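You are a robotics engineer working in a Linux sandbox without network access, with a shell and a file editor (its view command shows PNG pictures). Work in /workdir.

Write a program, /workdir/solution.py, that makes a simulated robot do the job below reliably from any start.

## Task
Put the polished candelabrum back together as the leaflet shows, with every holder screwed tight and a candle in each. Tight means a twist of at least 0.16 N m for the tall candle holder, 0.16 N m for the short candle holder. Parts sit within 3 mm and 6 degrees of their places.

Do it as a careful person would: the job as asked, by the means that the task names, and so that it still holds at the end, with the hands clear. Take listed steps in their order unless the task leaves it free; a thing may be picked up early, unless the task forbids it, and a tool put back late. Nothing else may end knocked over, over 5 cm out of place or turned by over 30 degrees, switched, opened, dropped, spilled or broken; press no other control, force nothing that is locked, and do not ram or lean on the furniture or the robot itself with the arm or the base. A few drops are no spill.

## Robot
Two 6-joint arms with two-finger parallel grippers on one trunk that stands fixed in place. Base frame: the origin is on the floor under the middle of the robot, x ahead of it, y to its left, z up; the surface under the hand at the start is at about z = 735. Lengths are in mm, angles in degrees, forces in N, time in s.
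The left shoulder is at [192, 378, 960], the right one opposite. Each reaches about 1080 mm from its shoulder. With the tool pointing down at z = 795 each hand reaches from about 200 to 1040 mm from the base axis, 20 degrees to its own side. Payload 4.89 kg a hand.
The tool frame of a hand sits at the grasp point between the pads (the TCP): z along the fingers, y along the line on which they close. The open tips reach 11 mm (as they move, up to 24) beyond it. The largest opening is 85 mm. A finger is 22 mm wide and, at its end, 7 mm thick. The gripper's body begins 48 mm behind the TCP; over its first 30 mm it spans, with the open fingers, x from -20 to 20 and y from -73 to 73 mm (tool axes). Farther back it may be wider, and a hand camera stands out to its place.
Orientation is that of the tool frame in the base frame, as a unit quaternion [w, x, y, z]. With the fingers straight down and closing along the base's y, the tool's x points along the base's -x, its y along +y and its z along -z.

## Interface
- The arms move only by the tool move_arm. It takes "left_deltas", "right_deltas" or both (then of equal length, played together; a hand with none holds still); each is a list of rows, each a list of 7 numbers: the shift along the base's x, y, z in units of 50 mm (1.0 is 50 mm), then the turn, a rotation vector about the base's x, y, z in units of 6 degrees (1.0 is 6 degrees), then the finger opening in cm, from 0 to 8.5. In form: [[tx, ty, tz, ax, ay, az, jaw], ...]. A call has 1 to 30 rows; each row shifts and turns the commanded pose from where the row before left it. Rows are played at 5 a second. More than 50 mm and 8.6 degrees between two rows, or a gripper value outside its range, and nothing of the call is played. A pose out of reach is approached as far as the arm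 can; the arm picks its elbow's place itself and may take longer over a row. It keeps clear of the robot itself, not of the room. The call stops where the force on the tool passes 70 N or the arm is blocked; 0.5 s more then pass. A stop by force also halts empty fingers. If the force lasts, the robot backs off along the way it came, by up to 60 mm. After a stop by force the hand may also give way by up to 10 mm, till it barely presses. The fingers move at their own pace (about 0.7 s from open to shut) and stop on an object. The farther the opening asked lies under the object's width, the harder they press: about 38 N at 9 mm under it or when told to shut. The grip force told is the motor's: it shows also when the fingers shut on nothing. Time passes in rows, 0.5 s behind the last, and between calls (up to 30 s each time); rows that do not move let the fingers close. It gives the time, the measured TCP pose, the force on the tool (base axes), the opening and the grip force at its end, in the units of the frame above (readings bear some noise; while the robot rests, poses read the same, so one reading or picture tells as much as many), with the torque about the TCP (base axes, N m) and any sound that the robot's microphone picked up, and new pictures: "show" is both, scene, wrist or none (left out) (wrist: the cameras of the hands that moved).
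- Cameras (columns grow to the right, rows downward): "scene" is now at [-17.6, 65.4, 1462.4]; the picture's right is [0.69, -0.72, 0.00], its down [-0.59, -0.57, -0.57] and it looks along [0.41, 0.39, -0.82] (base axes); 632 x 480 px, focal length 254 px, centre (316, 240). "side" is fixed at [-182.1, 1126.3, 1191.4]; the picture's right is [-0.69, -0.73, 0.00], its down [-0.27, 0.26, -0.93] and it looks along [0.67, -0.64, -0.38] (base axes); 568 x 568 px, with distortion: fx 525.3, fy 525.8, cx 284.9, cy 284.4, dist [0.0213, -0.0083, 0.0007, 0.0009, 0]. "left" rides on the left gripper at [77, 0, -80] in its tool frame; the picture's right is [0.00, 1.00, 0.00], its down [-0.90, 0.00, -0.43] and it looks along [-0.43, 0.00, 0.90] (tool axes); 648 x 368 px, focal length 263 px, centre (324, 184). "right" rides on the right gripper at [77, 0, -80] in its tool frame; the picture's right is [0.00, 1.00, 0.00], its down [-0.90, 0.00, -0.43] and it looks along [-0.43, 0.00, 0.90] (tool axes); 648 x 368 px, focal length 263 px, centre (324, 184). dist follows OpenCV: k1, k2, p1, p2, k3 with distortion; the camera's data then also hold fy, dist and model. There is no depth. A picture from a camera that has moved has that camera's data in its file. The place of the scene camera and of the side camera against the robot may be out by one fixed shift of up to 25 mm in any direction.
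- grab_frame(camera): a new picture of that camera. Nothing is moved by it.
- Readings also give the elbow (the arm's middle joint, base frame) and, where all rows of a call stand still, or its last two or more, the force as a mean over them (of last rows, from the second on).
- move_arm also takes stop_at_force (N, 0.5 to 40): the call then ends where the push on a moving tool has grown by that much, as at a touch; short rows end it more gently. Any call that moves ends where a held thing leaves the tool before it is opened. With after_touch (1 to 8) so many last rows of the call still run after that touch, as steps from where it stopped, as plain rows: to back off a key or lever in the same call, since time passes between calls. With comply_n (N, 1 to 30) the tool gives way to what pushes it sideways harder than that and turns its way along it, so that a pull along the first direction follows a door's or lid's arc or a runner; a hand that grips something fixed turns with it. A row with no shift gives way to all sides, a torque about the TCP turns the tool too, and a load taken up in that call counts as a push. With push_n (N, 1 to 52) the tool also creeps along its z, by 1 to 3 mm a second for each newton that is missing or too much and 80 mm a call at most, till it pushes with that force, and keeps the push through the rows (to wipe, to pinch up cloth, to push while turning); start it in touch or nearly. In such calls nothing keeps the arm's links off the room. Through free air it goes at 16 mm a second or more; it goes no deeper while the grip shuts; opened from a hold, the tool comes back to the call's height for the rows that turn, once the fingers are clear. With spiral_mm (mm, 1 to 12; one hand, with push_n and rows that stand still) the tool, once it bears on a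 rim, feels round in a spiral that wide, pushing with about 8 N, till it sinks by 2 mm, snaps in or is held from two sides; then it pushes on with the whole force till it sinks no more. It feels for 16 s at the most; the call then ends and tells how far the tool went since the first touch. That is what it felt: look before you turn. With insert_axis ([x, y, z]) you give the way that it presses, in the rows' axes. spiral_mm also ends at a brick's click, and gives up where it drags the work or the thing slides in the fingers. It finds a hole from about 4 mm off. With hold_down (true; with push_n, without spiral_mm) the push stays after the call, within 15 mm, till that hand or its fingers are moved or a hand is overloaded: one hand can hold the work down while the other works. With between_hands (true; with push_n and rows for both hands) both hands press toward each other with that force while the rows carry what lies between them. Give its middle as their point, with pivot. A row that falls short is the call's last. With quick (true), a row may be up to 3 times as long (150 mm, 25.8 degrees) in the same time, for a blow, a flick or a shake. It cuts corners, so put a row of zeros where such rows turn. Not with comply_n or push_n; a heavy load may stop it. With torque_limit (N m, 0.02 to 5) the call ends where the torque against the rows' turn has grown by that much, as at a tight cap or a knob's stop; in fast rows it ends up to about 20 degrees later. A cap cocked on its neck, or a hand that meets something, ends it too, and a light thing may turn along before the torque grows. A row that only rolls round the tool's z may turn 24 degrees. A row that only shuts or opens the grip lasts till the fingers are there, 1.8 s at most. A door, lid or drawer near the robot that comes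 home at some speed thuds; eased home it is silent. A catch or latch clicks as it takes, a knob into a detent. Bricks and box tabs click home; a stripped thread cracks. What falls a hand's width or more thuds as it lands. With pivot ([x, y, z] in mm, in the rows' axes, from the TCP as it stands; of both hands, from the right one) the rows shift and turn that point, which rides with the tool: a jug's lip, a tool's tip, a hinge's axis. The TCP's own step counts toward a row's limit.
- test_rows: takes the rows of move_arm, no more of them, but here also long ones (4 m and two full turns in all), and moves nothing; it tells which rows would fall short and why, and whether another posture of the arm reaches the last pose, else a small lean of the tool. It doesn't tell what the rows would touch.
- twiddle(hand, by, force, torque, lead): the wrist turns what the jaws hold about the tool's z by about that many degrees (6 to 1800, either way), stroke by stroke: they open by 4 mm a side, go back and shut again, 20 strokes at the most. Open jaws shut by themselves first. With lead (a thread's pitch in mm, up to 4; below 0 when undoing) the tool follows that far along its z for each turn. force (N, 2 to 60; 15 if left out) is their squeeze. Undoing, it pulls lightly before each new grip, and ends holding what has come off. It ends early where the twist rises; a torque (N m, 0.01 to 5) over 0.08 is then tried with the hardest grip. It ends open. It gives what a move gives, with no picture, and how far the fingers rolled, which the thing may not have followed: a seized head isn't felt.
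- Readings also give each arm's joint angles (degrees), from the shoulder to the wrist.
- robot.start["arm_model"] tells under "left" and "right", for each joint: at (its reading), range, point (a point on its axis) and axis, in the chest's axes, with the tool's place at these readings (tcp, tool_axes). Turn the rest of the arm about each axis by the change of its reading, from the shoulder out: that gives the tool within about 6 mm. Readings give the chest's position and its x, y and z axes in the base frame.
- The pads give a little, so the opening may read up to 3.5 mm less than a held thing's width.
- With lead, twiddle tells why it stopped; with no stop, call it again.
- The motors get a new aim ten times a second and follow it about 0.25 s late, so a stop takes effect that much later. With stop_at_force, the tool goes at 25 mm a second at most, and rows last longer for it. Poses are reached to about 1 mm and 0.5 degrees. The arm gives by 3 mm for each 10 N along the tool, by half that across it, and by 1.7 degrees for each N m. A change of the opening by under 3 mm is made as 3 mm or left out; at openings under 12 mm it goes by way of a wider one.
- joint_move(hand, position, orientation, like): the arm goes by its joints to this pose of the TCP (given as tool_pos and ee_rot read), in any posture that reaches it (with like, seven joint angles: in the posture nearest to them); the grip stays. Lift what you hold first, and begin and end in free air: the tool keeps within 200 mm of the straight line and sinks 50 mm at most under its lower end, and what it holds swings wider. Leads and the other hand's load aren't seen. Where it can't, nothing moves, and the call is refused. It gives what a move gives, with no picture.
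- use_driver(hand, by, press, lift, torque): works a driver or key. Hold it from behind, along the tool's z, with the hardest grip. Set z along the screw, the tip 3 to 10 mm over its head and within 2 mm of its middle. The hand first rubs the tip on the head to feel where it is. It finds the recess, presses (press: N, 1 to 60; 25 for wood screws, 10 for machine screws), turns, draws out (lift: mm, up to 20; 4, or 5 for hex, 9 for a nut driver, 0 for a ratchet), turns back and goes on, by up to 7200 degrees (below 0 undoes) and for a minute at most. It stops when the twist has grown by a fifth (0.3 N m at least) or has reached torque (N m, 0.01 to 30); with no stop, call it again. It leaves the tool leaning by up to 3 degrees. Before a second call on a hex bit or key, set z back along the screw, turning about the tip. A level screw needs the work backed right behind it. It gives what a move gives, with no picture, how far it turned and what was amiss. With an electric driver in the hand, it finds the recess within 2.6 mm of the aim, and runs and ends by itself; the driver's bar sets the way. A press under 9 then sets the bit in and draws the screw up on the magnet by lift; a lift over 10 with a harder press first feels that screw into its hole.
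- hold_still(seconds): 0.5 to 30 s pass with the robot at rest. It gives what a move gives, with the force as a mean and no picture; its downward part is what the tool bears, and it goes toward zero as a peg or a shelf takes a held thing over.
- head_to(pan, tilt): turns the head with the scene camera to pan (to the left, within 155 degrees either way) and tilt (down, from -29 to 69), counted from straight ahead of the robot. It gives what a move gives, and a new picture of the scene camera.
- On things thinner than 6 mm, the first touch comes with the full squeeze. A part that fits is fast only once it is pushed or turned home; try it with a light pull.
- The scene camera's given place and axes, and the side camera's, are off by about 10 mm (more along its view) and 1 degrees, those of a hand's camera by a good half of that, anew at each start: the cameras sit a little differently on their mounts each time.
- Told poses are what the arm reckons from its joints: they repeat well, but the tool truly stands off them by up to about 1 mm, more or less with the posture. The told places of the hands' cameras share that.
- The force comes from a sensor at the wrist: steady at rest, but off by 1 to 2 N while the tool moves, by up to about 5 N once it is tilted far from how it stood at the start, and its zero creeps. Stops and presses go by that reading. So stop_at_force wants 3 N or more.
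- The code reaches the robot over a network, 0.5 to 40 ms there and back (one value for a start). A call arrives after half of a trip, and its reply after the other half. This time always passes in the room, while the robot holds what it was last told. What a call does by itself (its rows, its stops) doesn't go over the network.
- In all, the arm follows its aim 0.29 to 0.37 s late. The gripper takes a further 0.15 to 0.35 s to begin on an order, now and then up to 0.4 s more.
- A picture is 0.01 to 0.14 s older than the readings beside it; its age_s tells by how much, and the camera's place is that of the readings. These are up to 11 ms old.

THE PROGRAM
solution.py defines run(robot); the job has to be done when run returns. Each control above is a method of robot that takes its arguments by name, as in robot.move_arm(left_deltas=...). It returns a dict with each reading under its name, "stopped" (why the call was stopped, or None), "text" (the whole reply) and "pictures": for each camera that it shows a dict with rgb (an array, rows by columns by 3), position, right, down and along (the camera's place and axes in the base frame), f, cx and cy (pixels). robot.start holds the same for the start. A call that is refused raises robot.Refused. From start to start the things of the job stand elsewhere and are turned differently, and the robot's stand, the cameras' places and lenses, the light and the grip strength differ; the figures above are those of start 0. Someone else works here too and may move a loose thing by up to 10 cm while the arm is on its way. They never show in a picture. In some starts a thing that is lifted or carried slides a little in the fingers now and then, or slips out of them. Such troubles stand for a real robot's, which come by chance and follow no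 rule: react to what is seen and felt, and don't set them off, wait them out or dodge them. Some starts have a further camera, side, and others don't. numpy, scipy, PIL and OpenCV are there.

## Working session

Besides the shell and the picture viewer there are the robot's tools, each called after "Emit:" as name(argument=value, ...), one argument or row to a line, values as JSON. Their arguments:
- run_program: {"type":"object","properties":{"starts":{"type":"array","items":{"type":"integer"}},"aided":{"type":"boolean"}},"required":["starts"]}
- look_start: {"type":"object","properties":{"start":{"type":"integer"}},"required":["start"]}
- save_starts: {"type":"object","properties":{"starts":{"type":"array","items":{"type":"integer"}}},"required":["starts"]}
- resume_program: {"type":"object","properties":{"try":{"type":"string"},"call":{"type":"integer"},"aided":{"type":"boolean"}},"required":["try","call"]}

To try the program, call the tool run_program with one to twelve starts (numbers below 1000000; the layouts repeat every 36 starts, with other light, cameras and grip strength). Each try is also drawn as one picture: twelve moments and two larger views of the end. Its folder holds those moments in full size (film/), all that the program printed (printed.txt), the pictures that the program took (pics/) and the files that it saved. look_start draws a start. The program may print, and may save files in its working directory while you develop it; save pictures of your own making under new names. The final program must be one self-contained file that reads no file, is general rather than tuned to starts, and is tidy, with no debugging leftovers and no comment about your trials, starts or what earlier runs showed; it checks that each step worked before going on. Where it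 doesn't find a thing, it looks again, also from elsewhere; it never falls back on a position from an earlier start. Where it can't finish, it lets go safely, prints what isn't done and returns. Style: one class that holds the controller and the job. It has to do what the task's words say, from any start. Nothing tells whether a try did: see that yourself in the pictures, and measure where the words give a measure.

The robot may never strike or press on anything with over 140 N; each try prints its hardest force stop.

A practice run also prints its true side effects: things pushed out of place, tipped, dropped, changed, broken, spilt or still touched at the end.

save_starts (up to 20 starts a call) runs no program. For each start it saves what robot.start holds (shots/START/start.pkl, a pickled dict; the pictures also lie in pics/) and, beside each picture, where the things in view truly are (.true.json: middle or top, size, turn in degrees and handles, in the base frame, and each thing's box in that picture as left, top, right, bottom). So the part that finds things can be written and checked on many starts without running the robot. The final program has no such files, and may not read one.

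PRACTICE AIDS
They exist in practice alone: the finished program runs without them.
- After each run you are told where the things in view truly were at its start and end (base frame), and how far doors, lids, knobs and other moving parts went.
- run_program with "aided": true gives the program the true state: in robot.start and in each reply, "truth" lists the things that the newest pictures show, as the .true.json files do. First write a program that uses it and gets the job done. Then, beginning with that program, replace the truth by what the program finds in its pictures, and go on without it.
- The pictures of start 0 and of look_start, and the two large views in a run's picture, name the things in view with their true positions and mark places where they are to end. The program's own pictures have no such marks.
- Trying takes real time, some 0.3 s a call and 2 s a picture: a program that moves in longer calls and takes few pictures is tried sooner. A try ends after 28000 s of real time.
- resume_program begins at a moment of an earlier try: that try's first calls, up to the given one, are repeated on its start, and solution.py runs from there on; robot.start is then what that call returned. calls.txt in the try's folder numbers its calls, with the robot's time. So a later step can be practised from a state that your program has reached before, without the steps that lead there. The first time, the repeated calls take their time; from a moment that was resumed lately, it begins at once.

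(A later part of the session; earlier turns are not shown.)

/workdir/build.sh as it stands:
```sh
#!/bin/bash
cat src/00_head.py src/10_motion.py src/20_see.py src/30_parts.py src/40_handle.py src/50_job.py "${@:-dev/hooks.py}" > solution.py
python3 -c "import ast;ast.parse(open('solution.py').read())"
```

```bash
cd /workdir; sed -n 1270,1640p solution.py
```

```text
    def close_views(self, target, distance, hands=None):
        """Two pictures of a place from close by, from different sides."""
        hands = hands or self.hands_for(target)
        ahead = self.bearing(target - self.arms[hands[0]].root)
        views = [self.look(hands, target, distance, ahead + turn, pitch) for turn, pitch in ((45, 66), (-35, 84))]
        if not any(views):
            raise RuntimeError("no camera gets near enough to look")
        return list(filter(None, views))

    def others(self, part):
        return [other for other in self.parts if other is not part]

    def loose(self, kind):
        return [part for part in self.of_kind(kind) if part.place is None]

    def lose(self, part):
        self.parts, self.lost = self.others(part), True

    def rule_out(self, part, radius):
        self.lose(part)
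        self.barren.append((part.middle, radius))

    def inspect(self, part):
        """Looks closely at a loose part. What is there takes its place in the list; None if nothing is."""
        shape = self.shapes[part.kind]
        views = self.close_views(part.middle, 150.0 + 0.7 * shape.radius + 0.4 * shape.height)
        scenes = self.scenes(views, part.kind, self.others(part))
        kinds = [place.kind for place in PLACES if not self.fitted(place)]
        kinds = [kind for kind in SMALL_KINDS if kind in kinds] if part.kind in SMALL_KINDS else [part.kind]
        fit = self.identify(kinds, part.middle, scenes)
        if not self.plausible(fit):
            self.rule_out(part, 12.0)
            return None
        fit.sure, fit.views = True, views
        self.parts = self.others(part) + [fit]
        return fit

    def search(self):
        """Looks over the table again, each time from another side; forgets the parts that have gone, finds the missing."""
        self.searches += 1
        views = self.overview((35.0, -35.0, 90.0, -90.0, 15.0, 60.0, -60.0)[(self.searches - 1) % 7])
        self.parts = [part for part in self.parts
                      if part.place or part.kind == "base" or self.match_near(part, views, 9.0) > -0.1]
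        self.take_stock(views)
        self.lost = False

    def look_for(self, kind):
        """Searches till nothing is lost and a loose part of this kind is known. It may have been taken for another."""
        for _ in range(4):
            if self.lost:
                self.search()
            doubtful = [part for some in SMALL_KINDS for part in self.loose(some) if kind in SMALL_KINDS]
            for part in sorted(doubtful, key=lambda part: (part.sure, part.merit)):
                if not self.loose(kind):
                    self.inspect(part)
            if self.loose(kind):
                return
            self.lost = True
        self.barren = []
        raise RuntimeError(f"no {kind} is to be found")

    def match_near(self, part, views, reach):
        """How well the part matches the pictures at the best place within reach, from -1 to 1."""
        scenes = self.nearest_scenes(self.scenes(views, part.kind, self.others(part)), part.middle, 3)
        match = self.best_move(part, scenes, reach, 2 * int(np.ceil(reach / 3.0)) + 1, cell=2.0).match
        return match

    def still_there(self, part, views):
        return self.match_near(part, views, 2.0) > max(self.match_near(part, views, 15.0) - 0.3, -0.25)

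    # ------------------------------------------------------------------ grips

    def margins(self, hand, poses, width, opening, rise=LIFT, retreat=BACK_OFF, without=None):
        """The room that the hand has at each pose, coming along its fingers or going up; -99 if it has none."""
        back = np.zeros_like(poses)
        back[:, :3] = -self.tool_axes(poses)[:, :, 2]
        above = np.minimum(*(self.clearance(hand, poses, jaws, self.table_top()) for jaws in (width, opening)))
        gaps = np.where(above > 1.2, 60.0, -99.0)
        things = self.things(without) + self.arm_solids(self.other(hand), self.rest_pose(self.other(hand)))
        for station, jaws in ((poses, opening), (poses, width), (poses + retreat / 2 * back, opening),
                              (poses + retreat * back, opening), (self.raised(poses, rise / 2), width),
                              (self.raised(poses, rise), width)):
            fit = gaps > 1.5
            gaps[fit] = np.minimum(gaps[fit], self.clearance(hand, station[fit], jaws, things))
        return np.where(gaps > 1.5, gaps, -99.0)

    def strain(self, hand, poses, gaps):
        """How awkward each pose is: tight, tilted, near the end of a joint or far from the present heading."""
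        slack = self.posture_at(hand, poses).slack
        return (5.0 * np.maximum(10.0 - gaps, 0.0) + 0.8 * np.abs(poses[:, 4]) + 0.05 * np.maximum(120.0 - slack[:, 5], 0.0)
                + 0.8 * np.maximum(30.0 - slack.min(1), 0.0) + 0.03 * np.abs(self.wrap(poses[:, 3] - self.pose(hand)[3])))

    def grip_place(self, part, askew=0.0):
        """Where the fingers meet a part and how wide it is there; on a lying part they may be set askew."""
        if not askew:
            width, height = KINDS[part.kind].grip
            return part.foot + height * part.axes[:, 2], width
        across = self.heading(part.yaw + askew + 90.0)
        extent = (part.foot - part.middle + self.shapes[part.kind].points @ part.axes.T) @ across
        return part.middle + (extent.max() + extent.min()) / 2 * across, np.ptp(extent)

    def grip_poses(self, place, width, yaws, tilts, bite):
        """Poses in which the finger tips reach by bite beyond the gripping place."""
        poses = np.array([[0.0, 0.0, 0.0, yaw, tilt] for yaw in yaws for tilt in tilts])
        poses[:, :3] = place - (self.tip_reach(width) - bite) * self.tool_axes(poses)[:, :, 2]
        return poses

    def failures(self, poses):
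        """For each pose, how many grips much like it have failed."""
        apart = np.abs(poses[:, None] - np.reshape(self.misgrips, (-1, 5)))
        return ((np.linalg.norm(apart[..., :3], axis=2) < 25.0) & (np.abs(self.wrap(2.0 * apart[..., 3])) < 50.0)
                & (apart[..., 4] < 10.0)).sum(1)

    def grips(self, part, askew=0.0, cramped=False):
        """The workable ways to take a part, the easiest first; failing all others, those with a short approach.

        An overturned pan is pinched by its rim, with the fingers' lowest corners flush on the ground.
        """
        rise, retreat = (30.0, 35.0) if cramped else (LIFT, BACK_OFF)
        place, width = self.grip_place(part, askew)
        if part.kind == "branch":
            yaws = part.yaw + np.array([45.0, 135.0, 225.0, 315.0])
        elif part.tilt % 180:
            yaws = part.yaw + askew + np.array([0.0, 180.0])
        else:
            yaws = self.mat.yaw + np.arange(0.0, 360.0, 15.0)
        leeway = 0.25 * width if askew % 90 or part.kind == "branch" else 4.5
        flush = part.kind == "pan" and part.tilt == 180
        bites = {0.0: 0.0} if flush else BITES
        grips = []
        for hand, (spare, wide_cost), bite in itertools.product(self.calibrated, SPARES.items(), bites):
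            if width + spare > 85.0:
                continue
            poses = self.grip_poses(place, width, yaws, LYING_TILTS if part.tilt else TILTS, bite)
            if flush:
                poses[:, :3] += 3.0 * UP - FINGER_HALF * np.sign(poses[:, 4:]) * self.tool_axes(poses)[:, :, 0]
            gaps = self.margins(hand, poses, width, width + spare, rise, retreat, part)
            costs = self.strain(hand, poses, gaps) + wide_cost + bites[bite] + 150.0 * self.failures(poses)
            grips += [SimpleNamespace(hand=hand, pose=pose, bite=bite, width=width, leeway=leeway, flush=flush,
                                      opening=width + spare, rise=rise, retreat=retreat, cost=cost + 60.0 * cramped)
                      for pose, cost in zip(poses[gaps > 0], costs[gaps > 0])]
        return sorted(grips, key=lambda grip: grip.cost) if grips or cramped else self.grips(part, askew, True)

    def hold(self, part, pose, width):
        """How a part sits in a hand that closes on it at this pose, and the hand's tilt, if any, that stands it up."""
        axes, height = self.tool_axes(pose), KINDS[part.kind].grip[1]
        if abs(part.axes[:, 2] @ axes[:, 1]) > 0.2:
            own_axes, foot, upright = axes.T @ part.axes, (part.foot - pose[:3]) @ axes, None
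        else:
            lean = part.tilt if abs(self.wrap(part.yaw - pose[3])) < 90.0 else -part.tilt
            own_axes = axes.T @ (self.part_axes(pose[3], lean) if part.tilt else part.axes)
            upright = self.wrap(pose[4] + lean)
            foot = (part.foot + height * part.axes[:, 2] - pose[:3]) @ axes * [1, 0, 1] - height * own_axes[:, 2]
        return SimpleNamespace(kind=part.kind, foot=foot, axes=own_axes, tilt=part.tilt, upright=upright,
                               hull=foot + self.shapes[part.kind].hull @ own_axes.T, width=width, origin=(pose, part))

    def backed(self, pose, by):
        return np.array([*(pose[:3] - by * self.tool_axes(pose)[:, 2]), *pose[3:]])

    def holding(self, hand):
        return bool(self.held[hand]) and self.reading[f"{hand}_grip_width"] > self.jaw[hand] + 2.5

    def miss(self, part, pose):
        """Notes a failed grip. After several in one place, what was seen there is no longer taken for a part."""
        part.sure = False
        self.misgrips.append(pose)
        if sum(np.linalg.norm((pose - other)[:3]) < 45.0 for other in self.misgrips) % 4 == 0:
            self.rule_out(part, 50.0)

    def pick(self, part, grip):
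        """Takes the part and lifts it. False if it can't be got at, isn't where it was seen or isn't caught well."""
        hand = grip.hand
        self.rest(self.other(hand))
        self.set_jaw(hand, grip.opening)
        if not self.travel(hand, self.backed(grip.pose, grip.retreat)):
            self.miss(part, grip.pose)
            return False
        view = self.picture(hand)
        if not self.still_there(part, [view]):
            part.sure = False
            return False
        exact = self.align(part, part.views + [view])[0] if part.tilt == 0 and KINDS[part.kind].rims else part
        pose = grip.pose + [*(exact.foot - part.foot), exact.yaw - part.yaw, 0.0]
        self.slide(hand, self.backed(pose, 0.7 * grip.retreat))
        self.slide(hand, pose, stop_at_force=5.0)
        arrived = np.linalg.norm(self.pose(hand)[:3] - pose[:3]) < 3.0
        if arrived and grip.flush:
            self.set_jaw(hand, grip.width + 6.0)
            self.slide(hand, self.raised(pose, -9.0), 2.0, stop_at_force=3.0)
        width = self.set_jaw(hand, grip.width - grip.leeway - SQUEEZE) if arrived else 0.0
        if abs(width - grip.width) > grip.leeway:
            self.set_jaw(hand, grip.opening)
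            self.slide(hand, self.backed(pose, grip.retreat))
            self.miss(part, pose)
            return False
        self.held[hand] = self.hold(exact, np.array([*self.pose(hand)[:3], *pose[3:]]), width)
        self.parts = self.others(part)
        for station, step in zip(self.way_up(hand, pose, grip.rise), (10.0, 20.0, 20.0)):
            if not (self.slide(hand, station, step) and self.holding(hand)):
                raise RuntimeError(f"the {part.kind} slipped out or got caught")
        return True

    def way_up(self, hand, pose, rise):
        """The stations of a lift. A part from near the table's front is first brought inward, low over the felt."""
        low, short = self.raised(pose, 14.0), -60.0 - self.in_mat_axes(pose[:3])[0]
        for inward in short * np.array([1.0, 0.7, 0.4]) if short > 20.0 else ():
            inside = low + [*inward * self.heading(self.mat.yaw), 0.0, 0.0]
            high = self.raised(inside, rise - 14.0)
            way = np.vstack([np.linspace(low, inside, 10), np.linspace(inside, high, 5)])
            if self.clearance(hand, way, self.held[hand].width, self.things(), self.load_balls(hand)).min() > 4.0:
                return low, inside, high
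        return self.raised(pose, 25.0), self.raised(pose, rise)

    def release(self, hand):
        """Opens the hand and draws it back along its fingers."""
        self.set_jaw(hand, self.held[hand].width + RELEASE)
        self.held[hand], pose = None, self.pose(hand)
        self.slide(hand, self.within_reach(hand, pose, self.backed(pose, BACK_OFF)))

    # ------------------------------------------------------------------ setting parts down

    def free_spots(self, hand, kind, without):
        """Places on the felt with room for a part, the roomiest and handiest first."""
        radius = self.shapes[kind].radius
        spots = self.grid(self.on_mat(0.0, 0.0), self.mat.yaw, MAT_HALF - radius - 25.0, 15.0).reshape(-1, 3)
        spots = spots[np.linalg.norm(spots - self.base().foot, axis=1) > SPREAD + 15.0]
        balls = np.stack([np.column_stack([spots + z * UP, np.full(len(spots), 40.0 + radius)]) for z in (20.0, 110.0)])
        room = self.distance(self.things(without), balls).min(0) + 40.0
        unhandy = sum(np.maximum(np.abs(np.linalg.norm((spots - self.arms[user].root)[:, :2], axis=1) - 580.0), 120.0)
                      for user in (hand, self.hands_for(self.base().foot)[0]))
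        chosen = []
        near_front = np.maximum(-20.0 - self.in_mat_axes(spots)[:, 0], 0.0)
        for index in np.argsort(0.12 * unhandy + 0.4 * near_front - np.minimum(room, 80.0)):
            if room[index] > 12.0 and all(np.linalg.norm(spots[index] - spot) > 50.0 for spot in chosen):
                chosen.append(spots[index])
        return chosen[:25]

    def landings(self, hand, held, tilt, without=None, above=2.0):
        """Poses that bring a held part just above the felt with the hand at this tilt, each with the part as left."""
        shape, upward = self.shapes[held.kind], self.tool_axes(np.array([0.0, 0.0, 0.0, 0.0, tilt]))[2]
        lean = np.degrees(np.arccos(np.clip(upward @ held.axes[:, 2], -1.0, 1.0)))
        rest = min(KINDS[held.kind].tilts, key=lambda rest: abs(lean - rest))
        for spot in self.free_spots(hand, held.kind, without):
            poses = np.array([[0.0, 0.0, 0.0, yaw, tilt] for yaw in np.arange(0.0, 360.0, 60.0 if rest else 30.0)])
            axes = self.tool_axes(poses)
            poses[:, :3] = spot - axes @ (held.foot + shape.height / 2 * held.axes[:, 2])
            poses[:, 2] = MAT_Z + above - ((held.foot + shape.points @ held.axes.T) @ upward).min()
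            gaps = self.margins(hand, poses, held.width, held.width + RELEASE, without=without)
            for index in np.argsort(self.strain(hand, poses, gaps))[:None if rest else 1]:
                if gaps[index] > 6.0:
                    own_x, _, own_z = (axes[index] @ held.axes).T
                    yield poses[index], self.put(held.kind, spot, self.bearing(own_z if rest % 180 else own_x), rest)

    def set_down(self, hand, pose, part):
        """Leaves the held part on the felt. False, with nothing moved, if there is no way to the pose."""
        if not self.travel(hand, self.raised(pose, LIFT)):
            return False
        self.slide(hand, self.raised(pose, 35.0))
        self.slide(hand, self.raised(pose, -12.0), stop_at_force=3.0)
        self.parts.append(part)
        self.release(hand)
        return True

    @staticmethod
    def standing_tilts(held):
        """The hand's tilts at which a held part comes to stand once it is let go; if it is upside down, to tip over."""
        if held.upright is None:
            return []
        leeway = 84.0 if held.tilt > 150.0 else 22.0 if held.kind == "collar" else 4.0
        tilts = np.clip([held.upright, held.upright - 20.0 * np.sign(held.upright)], min(LYING_TILTS), max(LYING_TILTS))
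        return [float(tilt) for tilt in tilts if abs(held.upright - tilt) < leeway]

    def shifts(self, part, grips):
        """Ways to move a part to free felt, as grip, landing and the part as left; those that stand it up first."""
        options = {}
        for grip in grips:
            held = self.hold(part, grip.pose, grip.width)
            costs = {tilt: 0.8 * abs(tilt) + 2.0 * abs(held.upright - tilt) for tilt in self.standing_tilts(held)}
            for tilt, cost in {grip.pose[4]: 200.0 + part.tilt, **costs}.items():
                options.setdefault((grip.hand, grip.pose[4], grip.bite, tilt), (grip.cost + cost, grip, held, tilt))
        for _, grip, held, tilt in sorted(options.values(), key=lambda option: option[0]):
            for pose, left in itertools.islice(self.landings(grip.hand, held, tilt, part), 8):
                yield grip, pose, left

    def onward_cost(self, part, left, seating_cost):
        """How awkward the next grip would be if the part were left so: one that stands it up, or one that seats it."""
        if np.linalg.norm(left.middle - part.middle) < 30.0 and left.axes[:, 2] @ part.axes[:, 2] > 0.98:
            return np.inf
        self.parts = self.others(part) + [left]
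        grips = self.grips(left)
        self.parts = self.others(left) + [part]
        if left.tilt:
            return min((grip.cost for grip in grips if self.standing_tilts(self.hold(left, grip.pose, grip.width))),
                       default=np.inf)
        return min((grip.cost + seating_cost(grip) for grip in grips), default=np.inf)

    def shift(self, part, seating_cost):
        """Moves a part to where a next grip can stand it up or seat it. False if there is no way to."""
        for askew in ASKEW if part.tilt % 180 else (0.0,):
            plans = []
            for grip, pose, left in itertools.islice(self.shifts(part, self.grips(part, askew)), 32):
                cost = self.onward_cost(part, left, seating_cost)
                if cost < np.inf:
                    plans.append((cost + 2.0 * left.tilt, grip, pose, left))
                if cost < 70.0:
                    break
            if plans:
                _, grip, pose, left = min(plans, key=lambda plan: plan[0])
                if self.pick(part, grip) and not self.set_down(grip.hand, pose, left):
                    self.recover()
                return True
        return False

    def easiest(self, kind):
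        """The loose part of a kind that is simplest to take; of equals, the one nearest to the base."""
        def effort(part):
            grips = self.grips(part) if part.tilt else None
            return 0.0 if grips is None else 100.0 + grips[0].cost if grips else 1000.0

        return min(self.loose(kind), key=lambda part: (effort(part), not part.sure, self.from_base(part)))

    def choose(self, place):
        """A loose part for a place, stood up if it lay or leaned, and a grip with which it can be seated there."""
        seating_cost = self.seating_cost(place)
        for _ in range(8):
            self.look_for(place.kind)
            part = self.inspect(self.easiest(place.kind))
            if part is None or part.kind != place.kind:
                continue
            level = not (part.tilt or part.kind == "pan" and self.on_edge(part))
            best = min(self.grips(part) if level else [], key=lambda grip: grip.cost + seating_cost(grip), default=None)
            if best and seating_cost(best) < np.inf:
                return part, best
            if not (self.shift(part, seating_cost) or self.clear_around(part)):
                raise RuntimeError(f"there is no way to take the {place.kind}")
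        raise RuntimeError(f"no {place.kind} could be found and stood up")

    def move_aside(self, part):
        return self.shift(part, self.seating_cost(next(place for place in PLACES if place.kind == part.kind)))

    def clear_around(self, part):
        """Moves a loose neighbour away from a part that can't be gripped. False if there is none to move."""
        def apart(other):
            return np.linalg.norm((other.middle - part.middle)[:2]) - self.shapes[other.kind].radius

        neighbours = [other for other in self.others(part)
                      if not other.place and other.kind != "base" and apart(other) < 110.0]
        for other in sorted(neighbours, key=apart)[:3]:
            other = self.inspect(other)
            if other is None or self.move_aside(other):
                return True
        return False

    def make_room(self):
        """Moves parts from under the branch's spread while they can still be reached."""
        for _ in range(6):
            holders = self.loose("tall holder") + self.loose("short holder")
            near = [part for part in holders if self.from_base(part) < SPREAD]
            if self.lost:
                self.search()
            elif near:
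                part = self.inspect(near[0])
                if part and self.from_base(part) < SPREAD and not self.move_aside(part):
                    self.clear_around(part)

    # ------------------------------------------------------------------ the candelabrum

    def fitted(self, place):
        return next((part for part in self.parts if part.place is place), None)

    def seat(self, place):
```

```bash
cd /workdir; sed -n 1640,1950p solution.py; cat dev/hooks.py
```

```text
    def seat(self, place):
        """The part of a place as it is to stand there, going by the base."""
        base = self.base()
        if place.arm is None:
            return self.put(place.kind, base.foot, base.yaw, z=place.z)
        return self.put(place.kind, base.foot + ARM_REACH * self.heading(base.yaw + 90.0 * place.arm), z=place.z)

    def carry_along(self, shift, turn=0.0):
        """Shifts and turns the base and all that is fitted to it."""
        pivot = self.base().foot
        for part in self.parts:
            if part.place or part.kind == "base":
                moved = (pivot + shift + self.spin(turn) @ (part.foot - pivot) - part.foot) * [1, 1, 0]
                part.foot, part.middle, part.yaw = part.foot + moved, part.middle + moved, part.yaw + turn
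                part.axes = self.part_axes(part.yaw, part.tilt)

    def find_base(self):
        """Looks over the table for the base, which isn't where it was."""
        base, views = self.base(), self.overview(0.0)
        scenes = self.scenes(views, "base", [])
        fits = [self.identify(["base"], spot, self.nearest_scenes(scenes, spot, 5))
                for spot in self.spots(scenes, 100, [752])[:3]]
        found = max(filter(self.plausible, fits), key=lambda fit: fit.merit, default=None)
        if found:
            self.carry_along(found.foot - base.foot, (found.yaw - base.yaw + 45.0) % 90.0 - 45.0)

    def locate(self, place, hand):
        """Looks at the rod, stud or cup of a place with this hand, and tells just where its part is to stand."""
        hands = [hand] + [other for other in self.calibrated if other != hand]
        for _ in range(2):
            base, seat = self.base(), self.seat(place)
            if place.arm is None and place.kind != "candle":
                found, support = self.align(base, self.close_views(base.foot + 60.0 * UP, 215.0, hands), 8.0)
                shift, turn = found.foot - base.foot, found.yaw - base.yaw
            else:
                under = [part for part in self.parts if part.place and part.place.arm == place.arm]
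                lines = (self.rims(self.put(under[-1].kind, seat.foot, z=under[-1].z)) if under
                         else self.ring(seat.foot - 0.5 * UP, DISC[0]))
                (shift, support), turn = self.snap(self.close_views(seat.foot, 150.0, hands), lines, 8.0), 0.0
            if support > 0.3:
                self.carry_along(shift, turn)
                return self.seat(place)
            self.find_base()
        raise RuntimeError(f"the place of the {place.kind} can't be made out")

    def seat_poses(self, hand, held, seat, place):
        """Poses in which this hand can stand the held part on its seat and leave it, the easiest first."""
        if held.kind == "branch":
            yaws = seat.yaw + np.array([45.0, 135.0, 225.0, 315.0])
        else:
            yaws = np.arange(0.0, 360.0, 15.0)
        poses = np.array([[0.0, 0.0, 0.0, yaw, held.upright] for yaw in yaws])
        poses[:, :3] = seat.foot - self.tool_axes(poses) @ held.foot
        retreat = 22.0 if "holder" in held.kind else BACK_OFF
        gaps = self.margins(hand, poses, held.width, held.width + RELEASE, place.entry - place.z + 10.0, retreat)
        if "holder" in held.kind:
            gaps[(self.posture_at(hand, poses).slack[:, 5] < 110.0) | (abs(held.upright) > 1.0)] = -99.0
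        costs = self.strain(hand, poses, gaps)
        order = [index for index in np.argsort(costs) if gaps[index] > 0.0]
        return poses[order], costs[order]

    def seating_cost(self, place):
        """A function that tells how awkward it is to seat a part that was taken with a given grip."""
        @functools.lru_cache(maxsize=None)
        def cost(hand, tilt, bite):
            pose = self.grip_poses(grip_place, width, [seat.yaw + 45.0], [tilt], bite)[0]
            return min(self.seat_poses(hand, self.hold(seat, pose, width), seat, place)[1], default=np.inf)

        seat = self.seat(place)
        grip_place, width = self.grip_place(seat)
        return lambda grip: cost(grip.hand, grip.pose[4], grip.bite)

    def touch(self, hand, pose):
        """Goes down till the held part bears; how far that is above the pose, or None if it bore on nothing."""
        free = self.slide(hand, self.raised(pose, -11.0), stop_at_force=3.0)
        return None if free or not self.holding(hand) else self.pose(hand)[2] - pose[2]

    def press(self, hand):
        self.bear_down(hand, 4, push_n=6.0, insert_axis=(-UP).tolist())

    def feel_around(self, hand, pose):
        """Searches for the hole under light pressure and moves the pose over where that ended. True if it is in."""
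        stopped = self.bear_down(hand, 3, push_n=6.0, spiral_mm=4.0, insert_axis=(-UP).tolist())
        pose[:2] = self.pose(hand)[:2]
        return "held from two sides" in (stopped or "")

    def lower(self, hand, pose, place):
        """Lets the held part down over its rod or stud, or into its cup. True if it got there.

        A part that has slid down in the fingers is home early: past the entry, it just goes no deeper.
        """
        depth, before, spirals, inside = place.entry - place.z, np.inf, 0, False
        for _ in range(9):
            left = self.touch(hand, pose)
            if left is None or left > depth + 8.0:
                return False
            stuck, before = left > before - 3.0, left
            if left < SEATED or stuck and left < (SLID if inside else min(depth - 2.5, 12.0)):
                return True
            if not stuck:
                self.press(hand)
            elif spirals < 2:
                inside = self.feel_around(hand, pose)
                spirals += 1
            else:
                break
        return False

    def start_thread(self, hand, pose):
        """Sets the held holder on its stud and gives it a first turn. True if it then stands a light pull."""
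        for attempt in range(3):
            left = self.touch(hand, pose)
            if left is None or left > THREAD + 12.0:
                return False
            if attempt:
                self.feel_around(hand, pose)
            else:
                self.press(hand)
            self.bear_down(hand, 8, -96.0, push_n=3.0)
            turned = self.pose(hand)
            self.slide(hand, self.raised(turned, 5.0), 1.5, stop_at_force=4.0)
            if self.holding(hand) and self.pose(hand)[2] < turned[2] + 2.0:
                return True
            self.slide(hand, np.array([*self.pose(hand)[:3], *pose[3:]]))
        return False

    def twist(self, hand):
        """The twist, in N m, that the holder between the fingers stands against a small further turn."""
        self.set_jaw(hand, self.held[hand].width - 10.0)
        pose, before = self.pose(hand), self.reading[f"{hand}_moment"][2]
        self.slide(hand, pose + [0, 0, 0, -2.0, 0])
        return abs(self.reading[f"{hand}_moment"][2] - before)

    def screw(self, hand):
        """Screws the holder between the fingers down. True once it is tight."""
        for needed in TIGHT * np.array([1.15, 1.15, 1.15, 1.15, 1.1, 1.05, 1.0]):
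            self.ordered[hand] = None
            reply = self.command("twiddle", hand=hand, by=1800.0, force=20.0, torque=1.4 * TIGHT, lead=1.0)
            if reply["stopped"] and self.twist(hand) > needed:
                return True
        return False

    def ivory_share(self, candle, views):
        """How much of a standing candle's length above its cup has about the colour of ivory in the pictures."""
        core = self.grid(candle.foot, 0.0, (4.0, 4.0), 4.0).reshape(-1, 1, 3) + np.outer(np.arange(30, 91, 5), UP)
        ivory, seen = 0.0, 0.0
        for view in views:
            red, blue, _ = self.colours(view, 0.7)
            shown = (self.evidence(view, "candle") != 0).astype(np.float32)
            ivory += self.sample(view, shown * (np.abs(blue + 0.16) < 0.07) * (red < 0.13), core).mean()
            seen += self.sample(view, shown, core).mean()
        return ivory / max(seen, 0.25 * len(views))

    def sits(self, part, views, reach=3.0):
        """Whether the pictures show the part on its place: by its rims, or a candle by its colour."""
        if part.kind == "candle":
            return self.ivory_share(part, views) > 0.5
        return self.align(part, views, reach)[1] > 0.17

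    def confirm(self, part, hand):
        """Looks whether a part sits where it was left: from where the hand is, close by, and after finding the base."""
        if self.sits(part, [self.picture(hand)]) or self.sits(part, self.close_views(part.middle, 170.0)):
            return True
        self.find_base()
        return self.sits(part, self.close_views(part.middle, 170.0), 6.0)

    def hover_over(self, hand, seat, place):
        """Brings the held part over its seat. Gives the pose that seats it and the one now taken."""
        for pose in self.seat_poses(hand, self.held[hand], seat, place)[0][:6]:
            hover = self.within_reach(hand, pose, self.raised(pose, place.entry - place.z + HOVER))
            if self.travel(hand, hover):
                return pose, hover
        raise RuntimeError(f"there is no way to the place of the {place.kind}")

    def fit(self, place):
        """Brings a part to one place of the leaflet and checks that it sits there."""
        if place.kind == "branch":
            self.make_room()
        part, grip = self.choose(place)
        hand, screwed = grip.hand, "holder" in place.kind
        seat = self.locate(place, hand)
        if not self.pick(part, grip):
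            raise RuntimeError(f"the {place.kind} was not caught")
        pose, hover = self.hover_over(hand, seat, place)
        if not self.holding(hand):
            raise RuntimeError(f"the {place.kind} slipped out")
        entered = self.start_thread(hand, pose) if screwed else self.lower(hand, pose, place)
        if not entered and (screwed or self.holding(hand)):
            self.slide(hand, np.array([*pose[:2], *hover[2:]]), 10.0)
            raise RuntimeError(f"the {place.kind} did not go onto its place")
        if screwed and not self.screw(hand):
            self.slack.append(place)
        self.release(hand)
        seat.place = place
        self.parts.append(seat)
        if entered:
            there = screwed or self.confirm(seat, hand)
        else:
            there = all(self.sits(seat, [view]) for view in self.close_views(seat.middle, 170.0))
        if not there:
            self.lose(seat)
            raise RuntimeError(f"the {place.kind} does not sit on its place")

    def recover(self):
        """Frees both hands: what one still holds is set down on free felt, else back where it was taken from."""
        for hand in HANDS:
            held = self.held[hand]
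            if held and not self.holding(hand):
                self.held[hand], self.lost, self.barren = None, True, []
                self.set_jaw(hand, held.width + RELEASE)
                self.slide(hand, self.raised(self.pose(hand), 40.0))
            elif held:
                tilts = self.standing_tilts(held) + [self.pose(hand)[4]]
                ways = [self.landings(hand, held, tilt, above=above) for above in (2.0, 12.0) for tilt in tilts]
                if not any(self.set_down(hand, pose, part) for pose, part in itertools.chain(*ways, [held.origin])):
                    raise RuntimeError(f"there is no room to set the {held.kind} down")

    def let_go(self):
        """Frees the hands whatever it takes, and draws them back as far as there is a way."""
        with contextlib.suppress(*self.troubles):
            self.recover()
        for hand in HANDS:
            with contextlib.suppress(*self.troubles):
                if self.held[hand]:
                    pose = self.pose(hand)
                    self.slide(hand, self.raised(pose, TABLE_Z - pose[2]), stop_at_force=3.0)
                    self.release(hand)
                if self.mat:
                    self.rest(hand)

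    # ------------------------------------------------------------------ the job

    def persist(self, place):
        """Tries a place till its part sits there; raises the last trouble if it never does."""
        for attempts_left in reversed(range(ATTEMPTS)):
            try:
                self.recover()
                self.fit(place)
            except self.troubles:
                if not attempts_left:
                    raise
            if self.fitted(place):
                return

    def candles_stand(self):
        """A last look at the whole. A candle that isn't in its holder any more is struck from the list."""
        views = self.close_views(self.base().foot + 190.0 * UP, 260.0)
        fallen = [part for part in self.of_kind("candle") if part.place
                  and not (self.sits(part, views) or self.sits(part, self.close_views(part.middle, 170.0)))]
        for part in fallen:
            self.lose(part)
        return not fallen

    def assemble(self):
        self.take_stock(self.survey())
        for _ in range(2):
            if self.missing():
                self.search()
        self.look_for("base")
        for _ in range(3):
            for place in PLACES:
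                if not self.fitted(place):
                    self.persist(place)
                if self.slack:
                    raise RuntimeError(f"a {place.kind} does not get tight")
            if self.candles_stand():
                return

    def run(self):
        try:
            self.assemble()
        except Exception as trouble:
            print(f"Stopped: {trouble}.")
        self.let_go()
        undone = [place.kind for place in PLACES if not self.fitted(place) or place in self.slack]
        print("Not done: " + ", ".join(undone) + "." if undone else "The candelabrum is put together.")


def run(robot):
    CandelabrumJob(robot).run()

    def note(self,*a):
        with open('log.txt','a') as f: print(f"[{self.reading['time_s']:.0f} #{self.robot.n} p{self.robot.p-1}]",*a,file=f)
        if a[0]=='TROUBLE' or a[0]=='DUMP':
            import pickle,traceback,copy
            st={k:v for k,v in vars(self).items() if k not in('robot','shapes','dev_views','troubles')}
            st['held']={h:g and SimpleNamespace(**{**vars(g),'origin':(g.origin[0],SimpleNamespace(**{k:v for k,v in vars(g.origin[1]).items() if k!='views'}))}) if g and hasattr(g,'origin') else g for h,g in self.held.items()}
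            st['reading']={k:v for k,v in self.reading.items() if k!='pictures'}
            st['parts']=[SimpleNamespace(**{k:v for k,v in vars(p).items() if k!='views'}) for p in self.parts]
            pickle.dump(st,open(f'state{self.robot.n}.pkl','wb'))
            if a[0]=='TROUBLE': open('log.txt','a').write('    '+'>'.join(f.name for f in traceback.extract_tb(a[1].__traceback__))+'\n')
    def dev_truth(self,part):
        KN={'fluted column':'column','round collar':'collar','candelabrum branch':'branch','drip pan':'pan','ivory candle':'candle','tall candle holder':'tall holder','short candle holder':'short holder'}
        ts=[t for t in self.robot.truth if KN.get(t['name'])==part.kind]
        t=min(ts,key=lambda t:np.linalg.norm(part.middle-t['centre'])) if ts else None
        if t is None or np.linalg.norm(part.middle-t['centre'])>40: return 'no truth'
        return f"err {(part.middle-t['centre']).round(1)} t{t['tilt']}"+(f" yaw {(part.yaw-t['yaw']+45)%90-45:.1f}" if part.kind=='branch' else '')
    def dev_part(self,what,fit,old):
        if fit is None: return self.note(what,'None',old.kind,self.in_mat_axes(old.middle).round())
        self.note(what,fit.kind,self.in_mat_axes(fit.middle).round(),'t',round(fit.tilt),'y',round(self.wrap(fit.yaw-self.mat.yaw)),'d',(fit.middle-old.middle).round(1),'g',round(fit.gain),round(fit.merit),'m',round(fit.match,2),self.dev_truth(fit))
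    def dev_stock(self):
        self.note('stock missing',self.missing(),' | '.join(f"{p.kind[:6]} {self.in_mat_axes(p.middle).round().astype(int)} t{p.tilt:.0f} {p.merit:.0f}" for p in self.parts if not p.place))
        if hasattr(self,'dev_views'):
            import pickle,copy
            V={'wide':[copy.copy(v) for v in self.dev_views[0]],'leaf':[copy.copy(v) for v in self.dev_views[1] if v],'cast':self.cast,'mount':self.mount,'mat':self.mat,'leaflet':self.leaflet,'parts':self.parts}
            for v in V['wide']+V['leaf']: v.rgb=cv2.imencode('.png',v.rgb)[1]; v.maps={}
            pickle.dump(V,open('survey.pkl','wb')); del self.dev_views
    def dev_hover(self,hand,seat,pose):
        v=self.picture(hand); h=self.held[hand]; R=self.measured_axes(hand)
        p=SimpleNamespace(kind=h.kind,foot=v.tcp+R@h.foot,axes=R@h.axes,yaw=seat.yaw); p.middle=p.foot+p.axes[:,2]*self.shapes[h.kind].height/2
        s=self.snap([v],self.rims(p),5,R) if KINDS[h.kind].rims else (np.zeros(3),0)
        self.note('hover',hand,pose[3:].round(),'foot',h.foot.round(1),'snap',(s[0]@R).round(1),round(s[1],2),self.dev_truth(p))
class Spy:
    def __init__(s,r): s.r=r; s.n=0; s.p=0; s.start=r.start; s.Refused=r.Refused; s.truth=r.start.get('truth',[])
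    def __getattr__(s,name):
        def call(**k):
            s.n+=1; o=getattr(s.r,name)(**k)
            if name=='grab_frame': s.truth=o.get('truth',[]); s.p+=1
            if 'heard' in o.get('text',''): open('log.txt','a').write(f"HEARD #{s.n} {[l for l in o['text'].splitlines() if 'heard' in l]}\n")
            if o.get('stopped') and not k.get('stop_at_force') and not k.get('spiral_mm') and name!='twiddle': open('log.txt','a').write(f"STOPPED #{s.n} {o['stopped']}\n")
            return o
        return call
ONLY=False
def run(robot):
    import time,traceback
    np.set_printoptions(precision=2,suppress=True,linewidth=200)
    job=CandelabrumJob(Spy(robot)); t=time.process_time()
    try: job.run() if not ONLY else (job.take_stock(job.survey()),job.dev_stock())
    except Exception: job.note(traceback.format_exc()); print('EXC')
    log=open('log.txt').read()
    print('fitted',sum(bool(p.place) for p in job.parts),'troubles',log.count('TROUBLE'),'searches',log.count('] search'),'spirals',log.count('spiral'),'heard',log.count('HEARD'),'cpu',round(time.process_time()-t))
```

```bash
cd /workdir; ./build.sh && tail -3 solution.py; cat summ.py
```

```text
    except Exception: job.note(traceback.format_exc()); print('EXC')
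    log=open('log.txt').read()
    print('fitted',sum(bool(p.place) for p in job.parts),'troubles',log.count('TROUBLE'),'searches',log.count('] search'),'spirals',log.count('spiral'),'heard',log.count('HEARD'),'cpu',round(time.process_time()-t))
import sys,glob,re
for f in sorted(glob.glob(f'runs/{sys.argv[1]}_*/log.txt')):
    kind=None; out=[]
    for l in open(f):
        m=re.search(r'===== (.*)',l)
        if m: kind=m[1]
        if 'TROUBLE' in l: out.append(f"{kind}:{re.search(r'#(\d+)',l)[1]}:{l.split('TROUBLE')[1].strip()[:34]}")
        if 'find base' in l or 'no way' in l or 'not there' in l: out.append(f"{kind}:{l.split('] ',1)[1].strip()[:20]}")
        if ' pick ' in l and re.search(r' w \S+ 0\.\d',l): out.append(f'{kind}:missed')
    print(f[5:-8],' | '.join(out)[:600])
```

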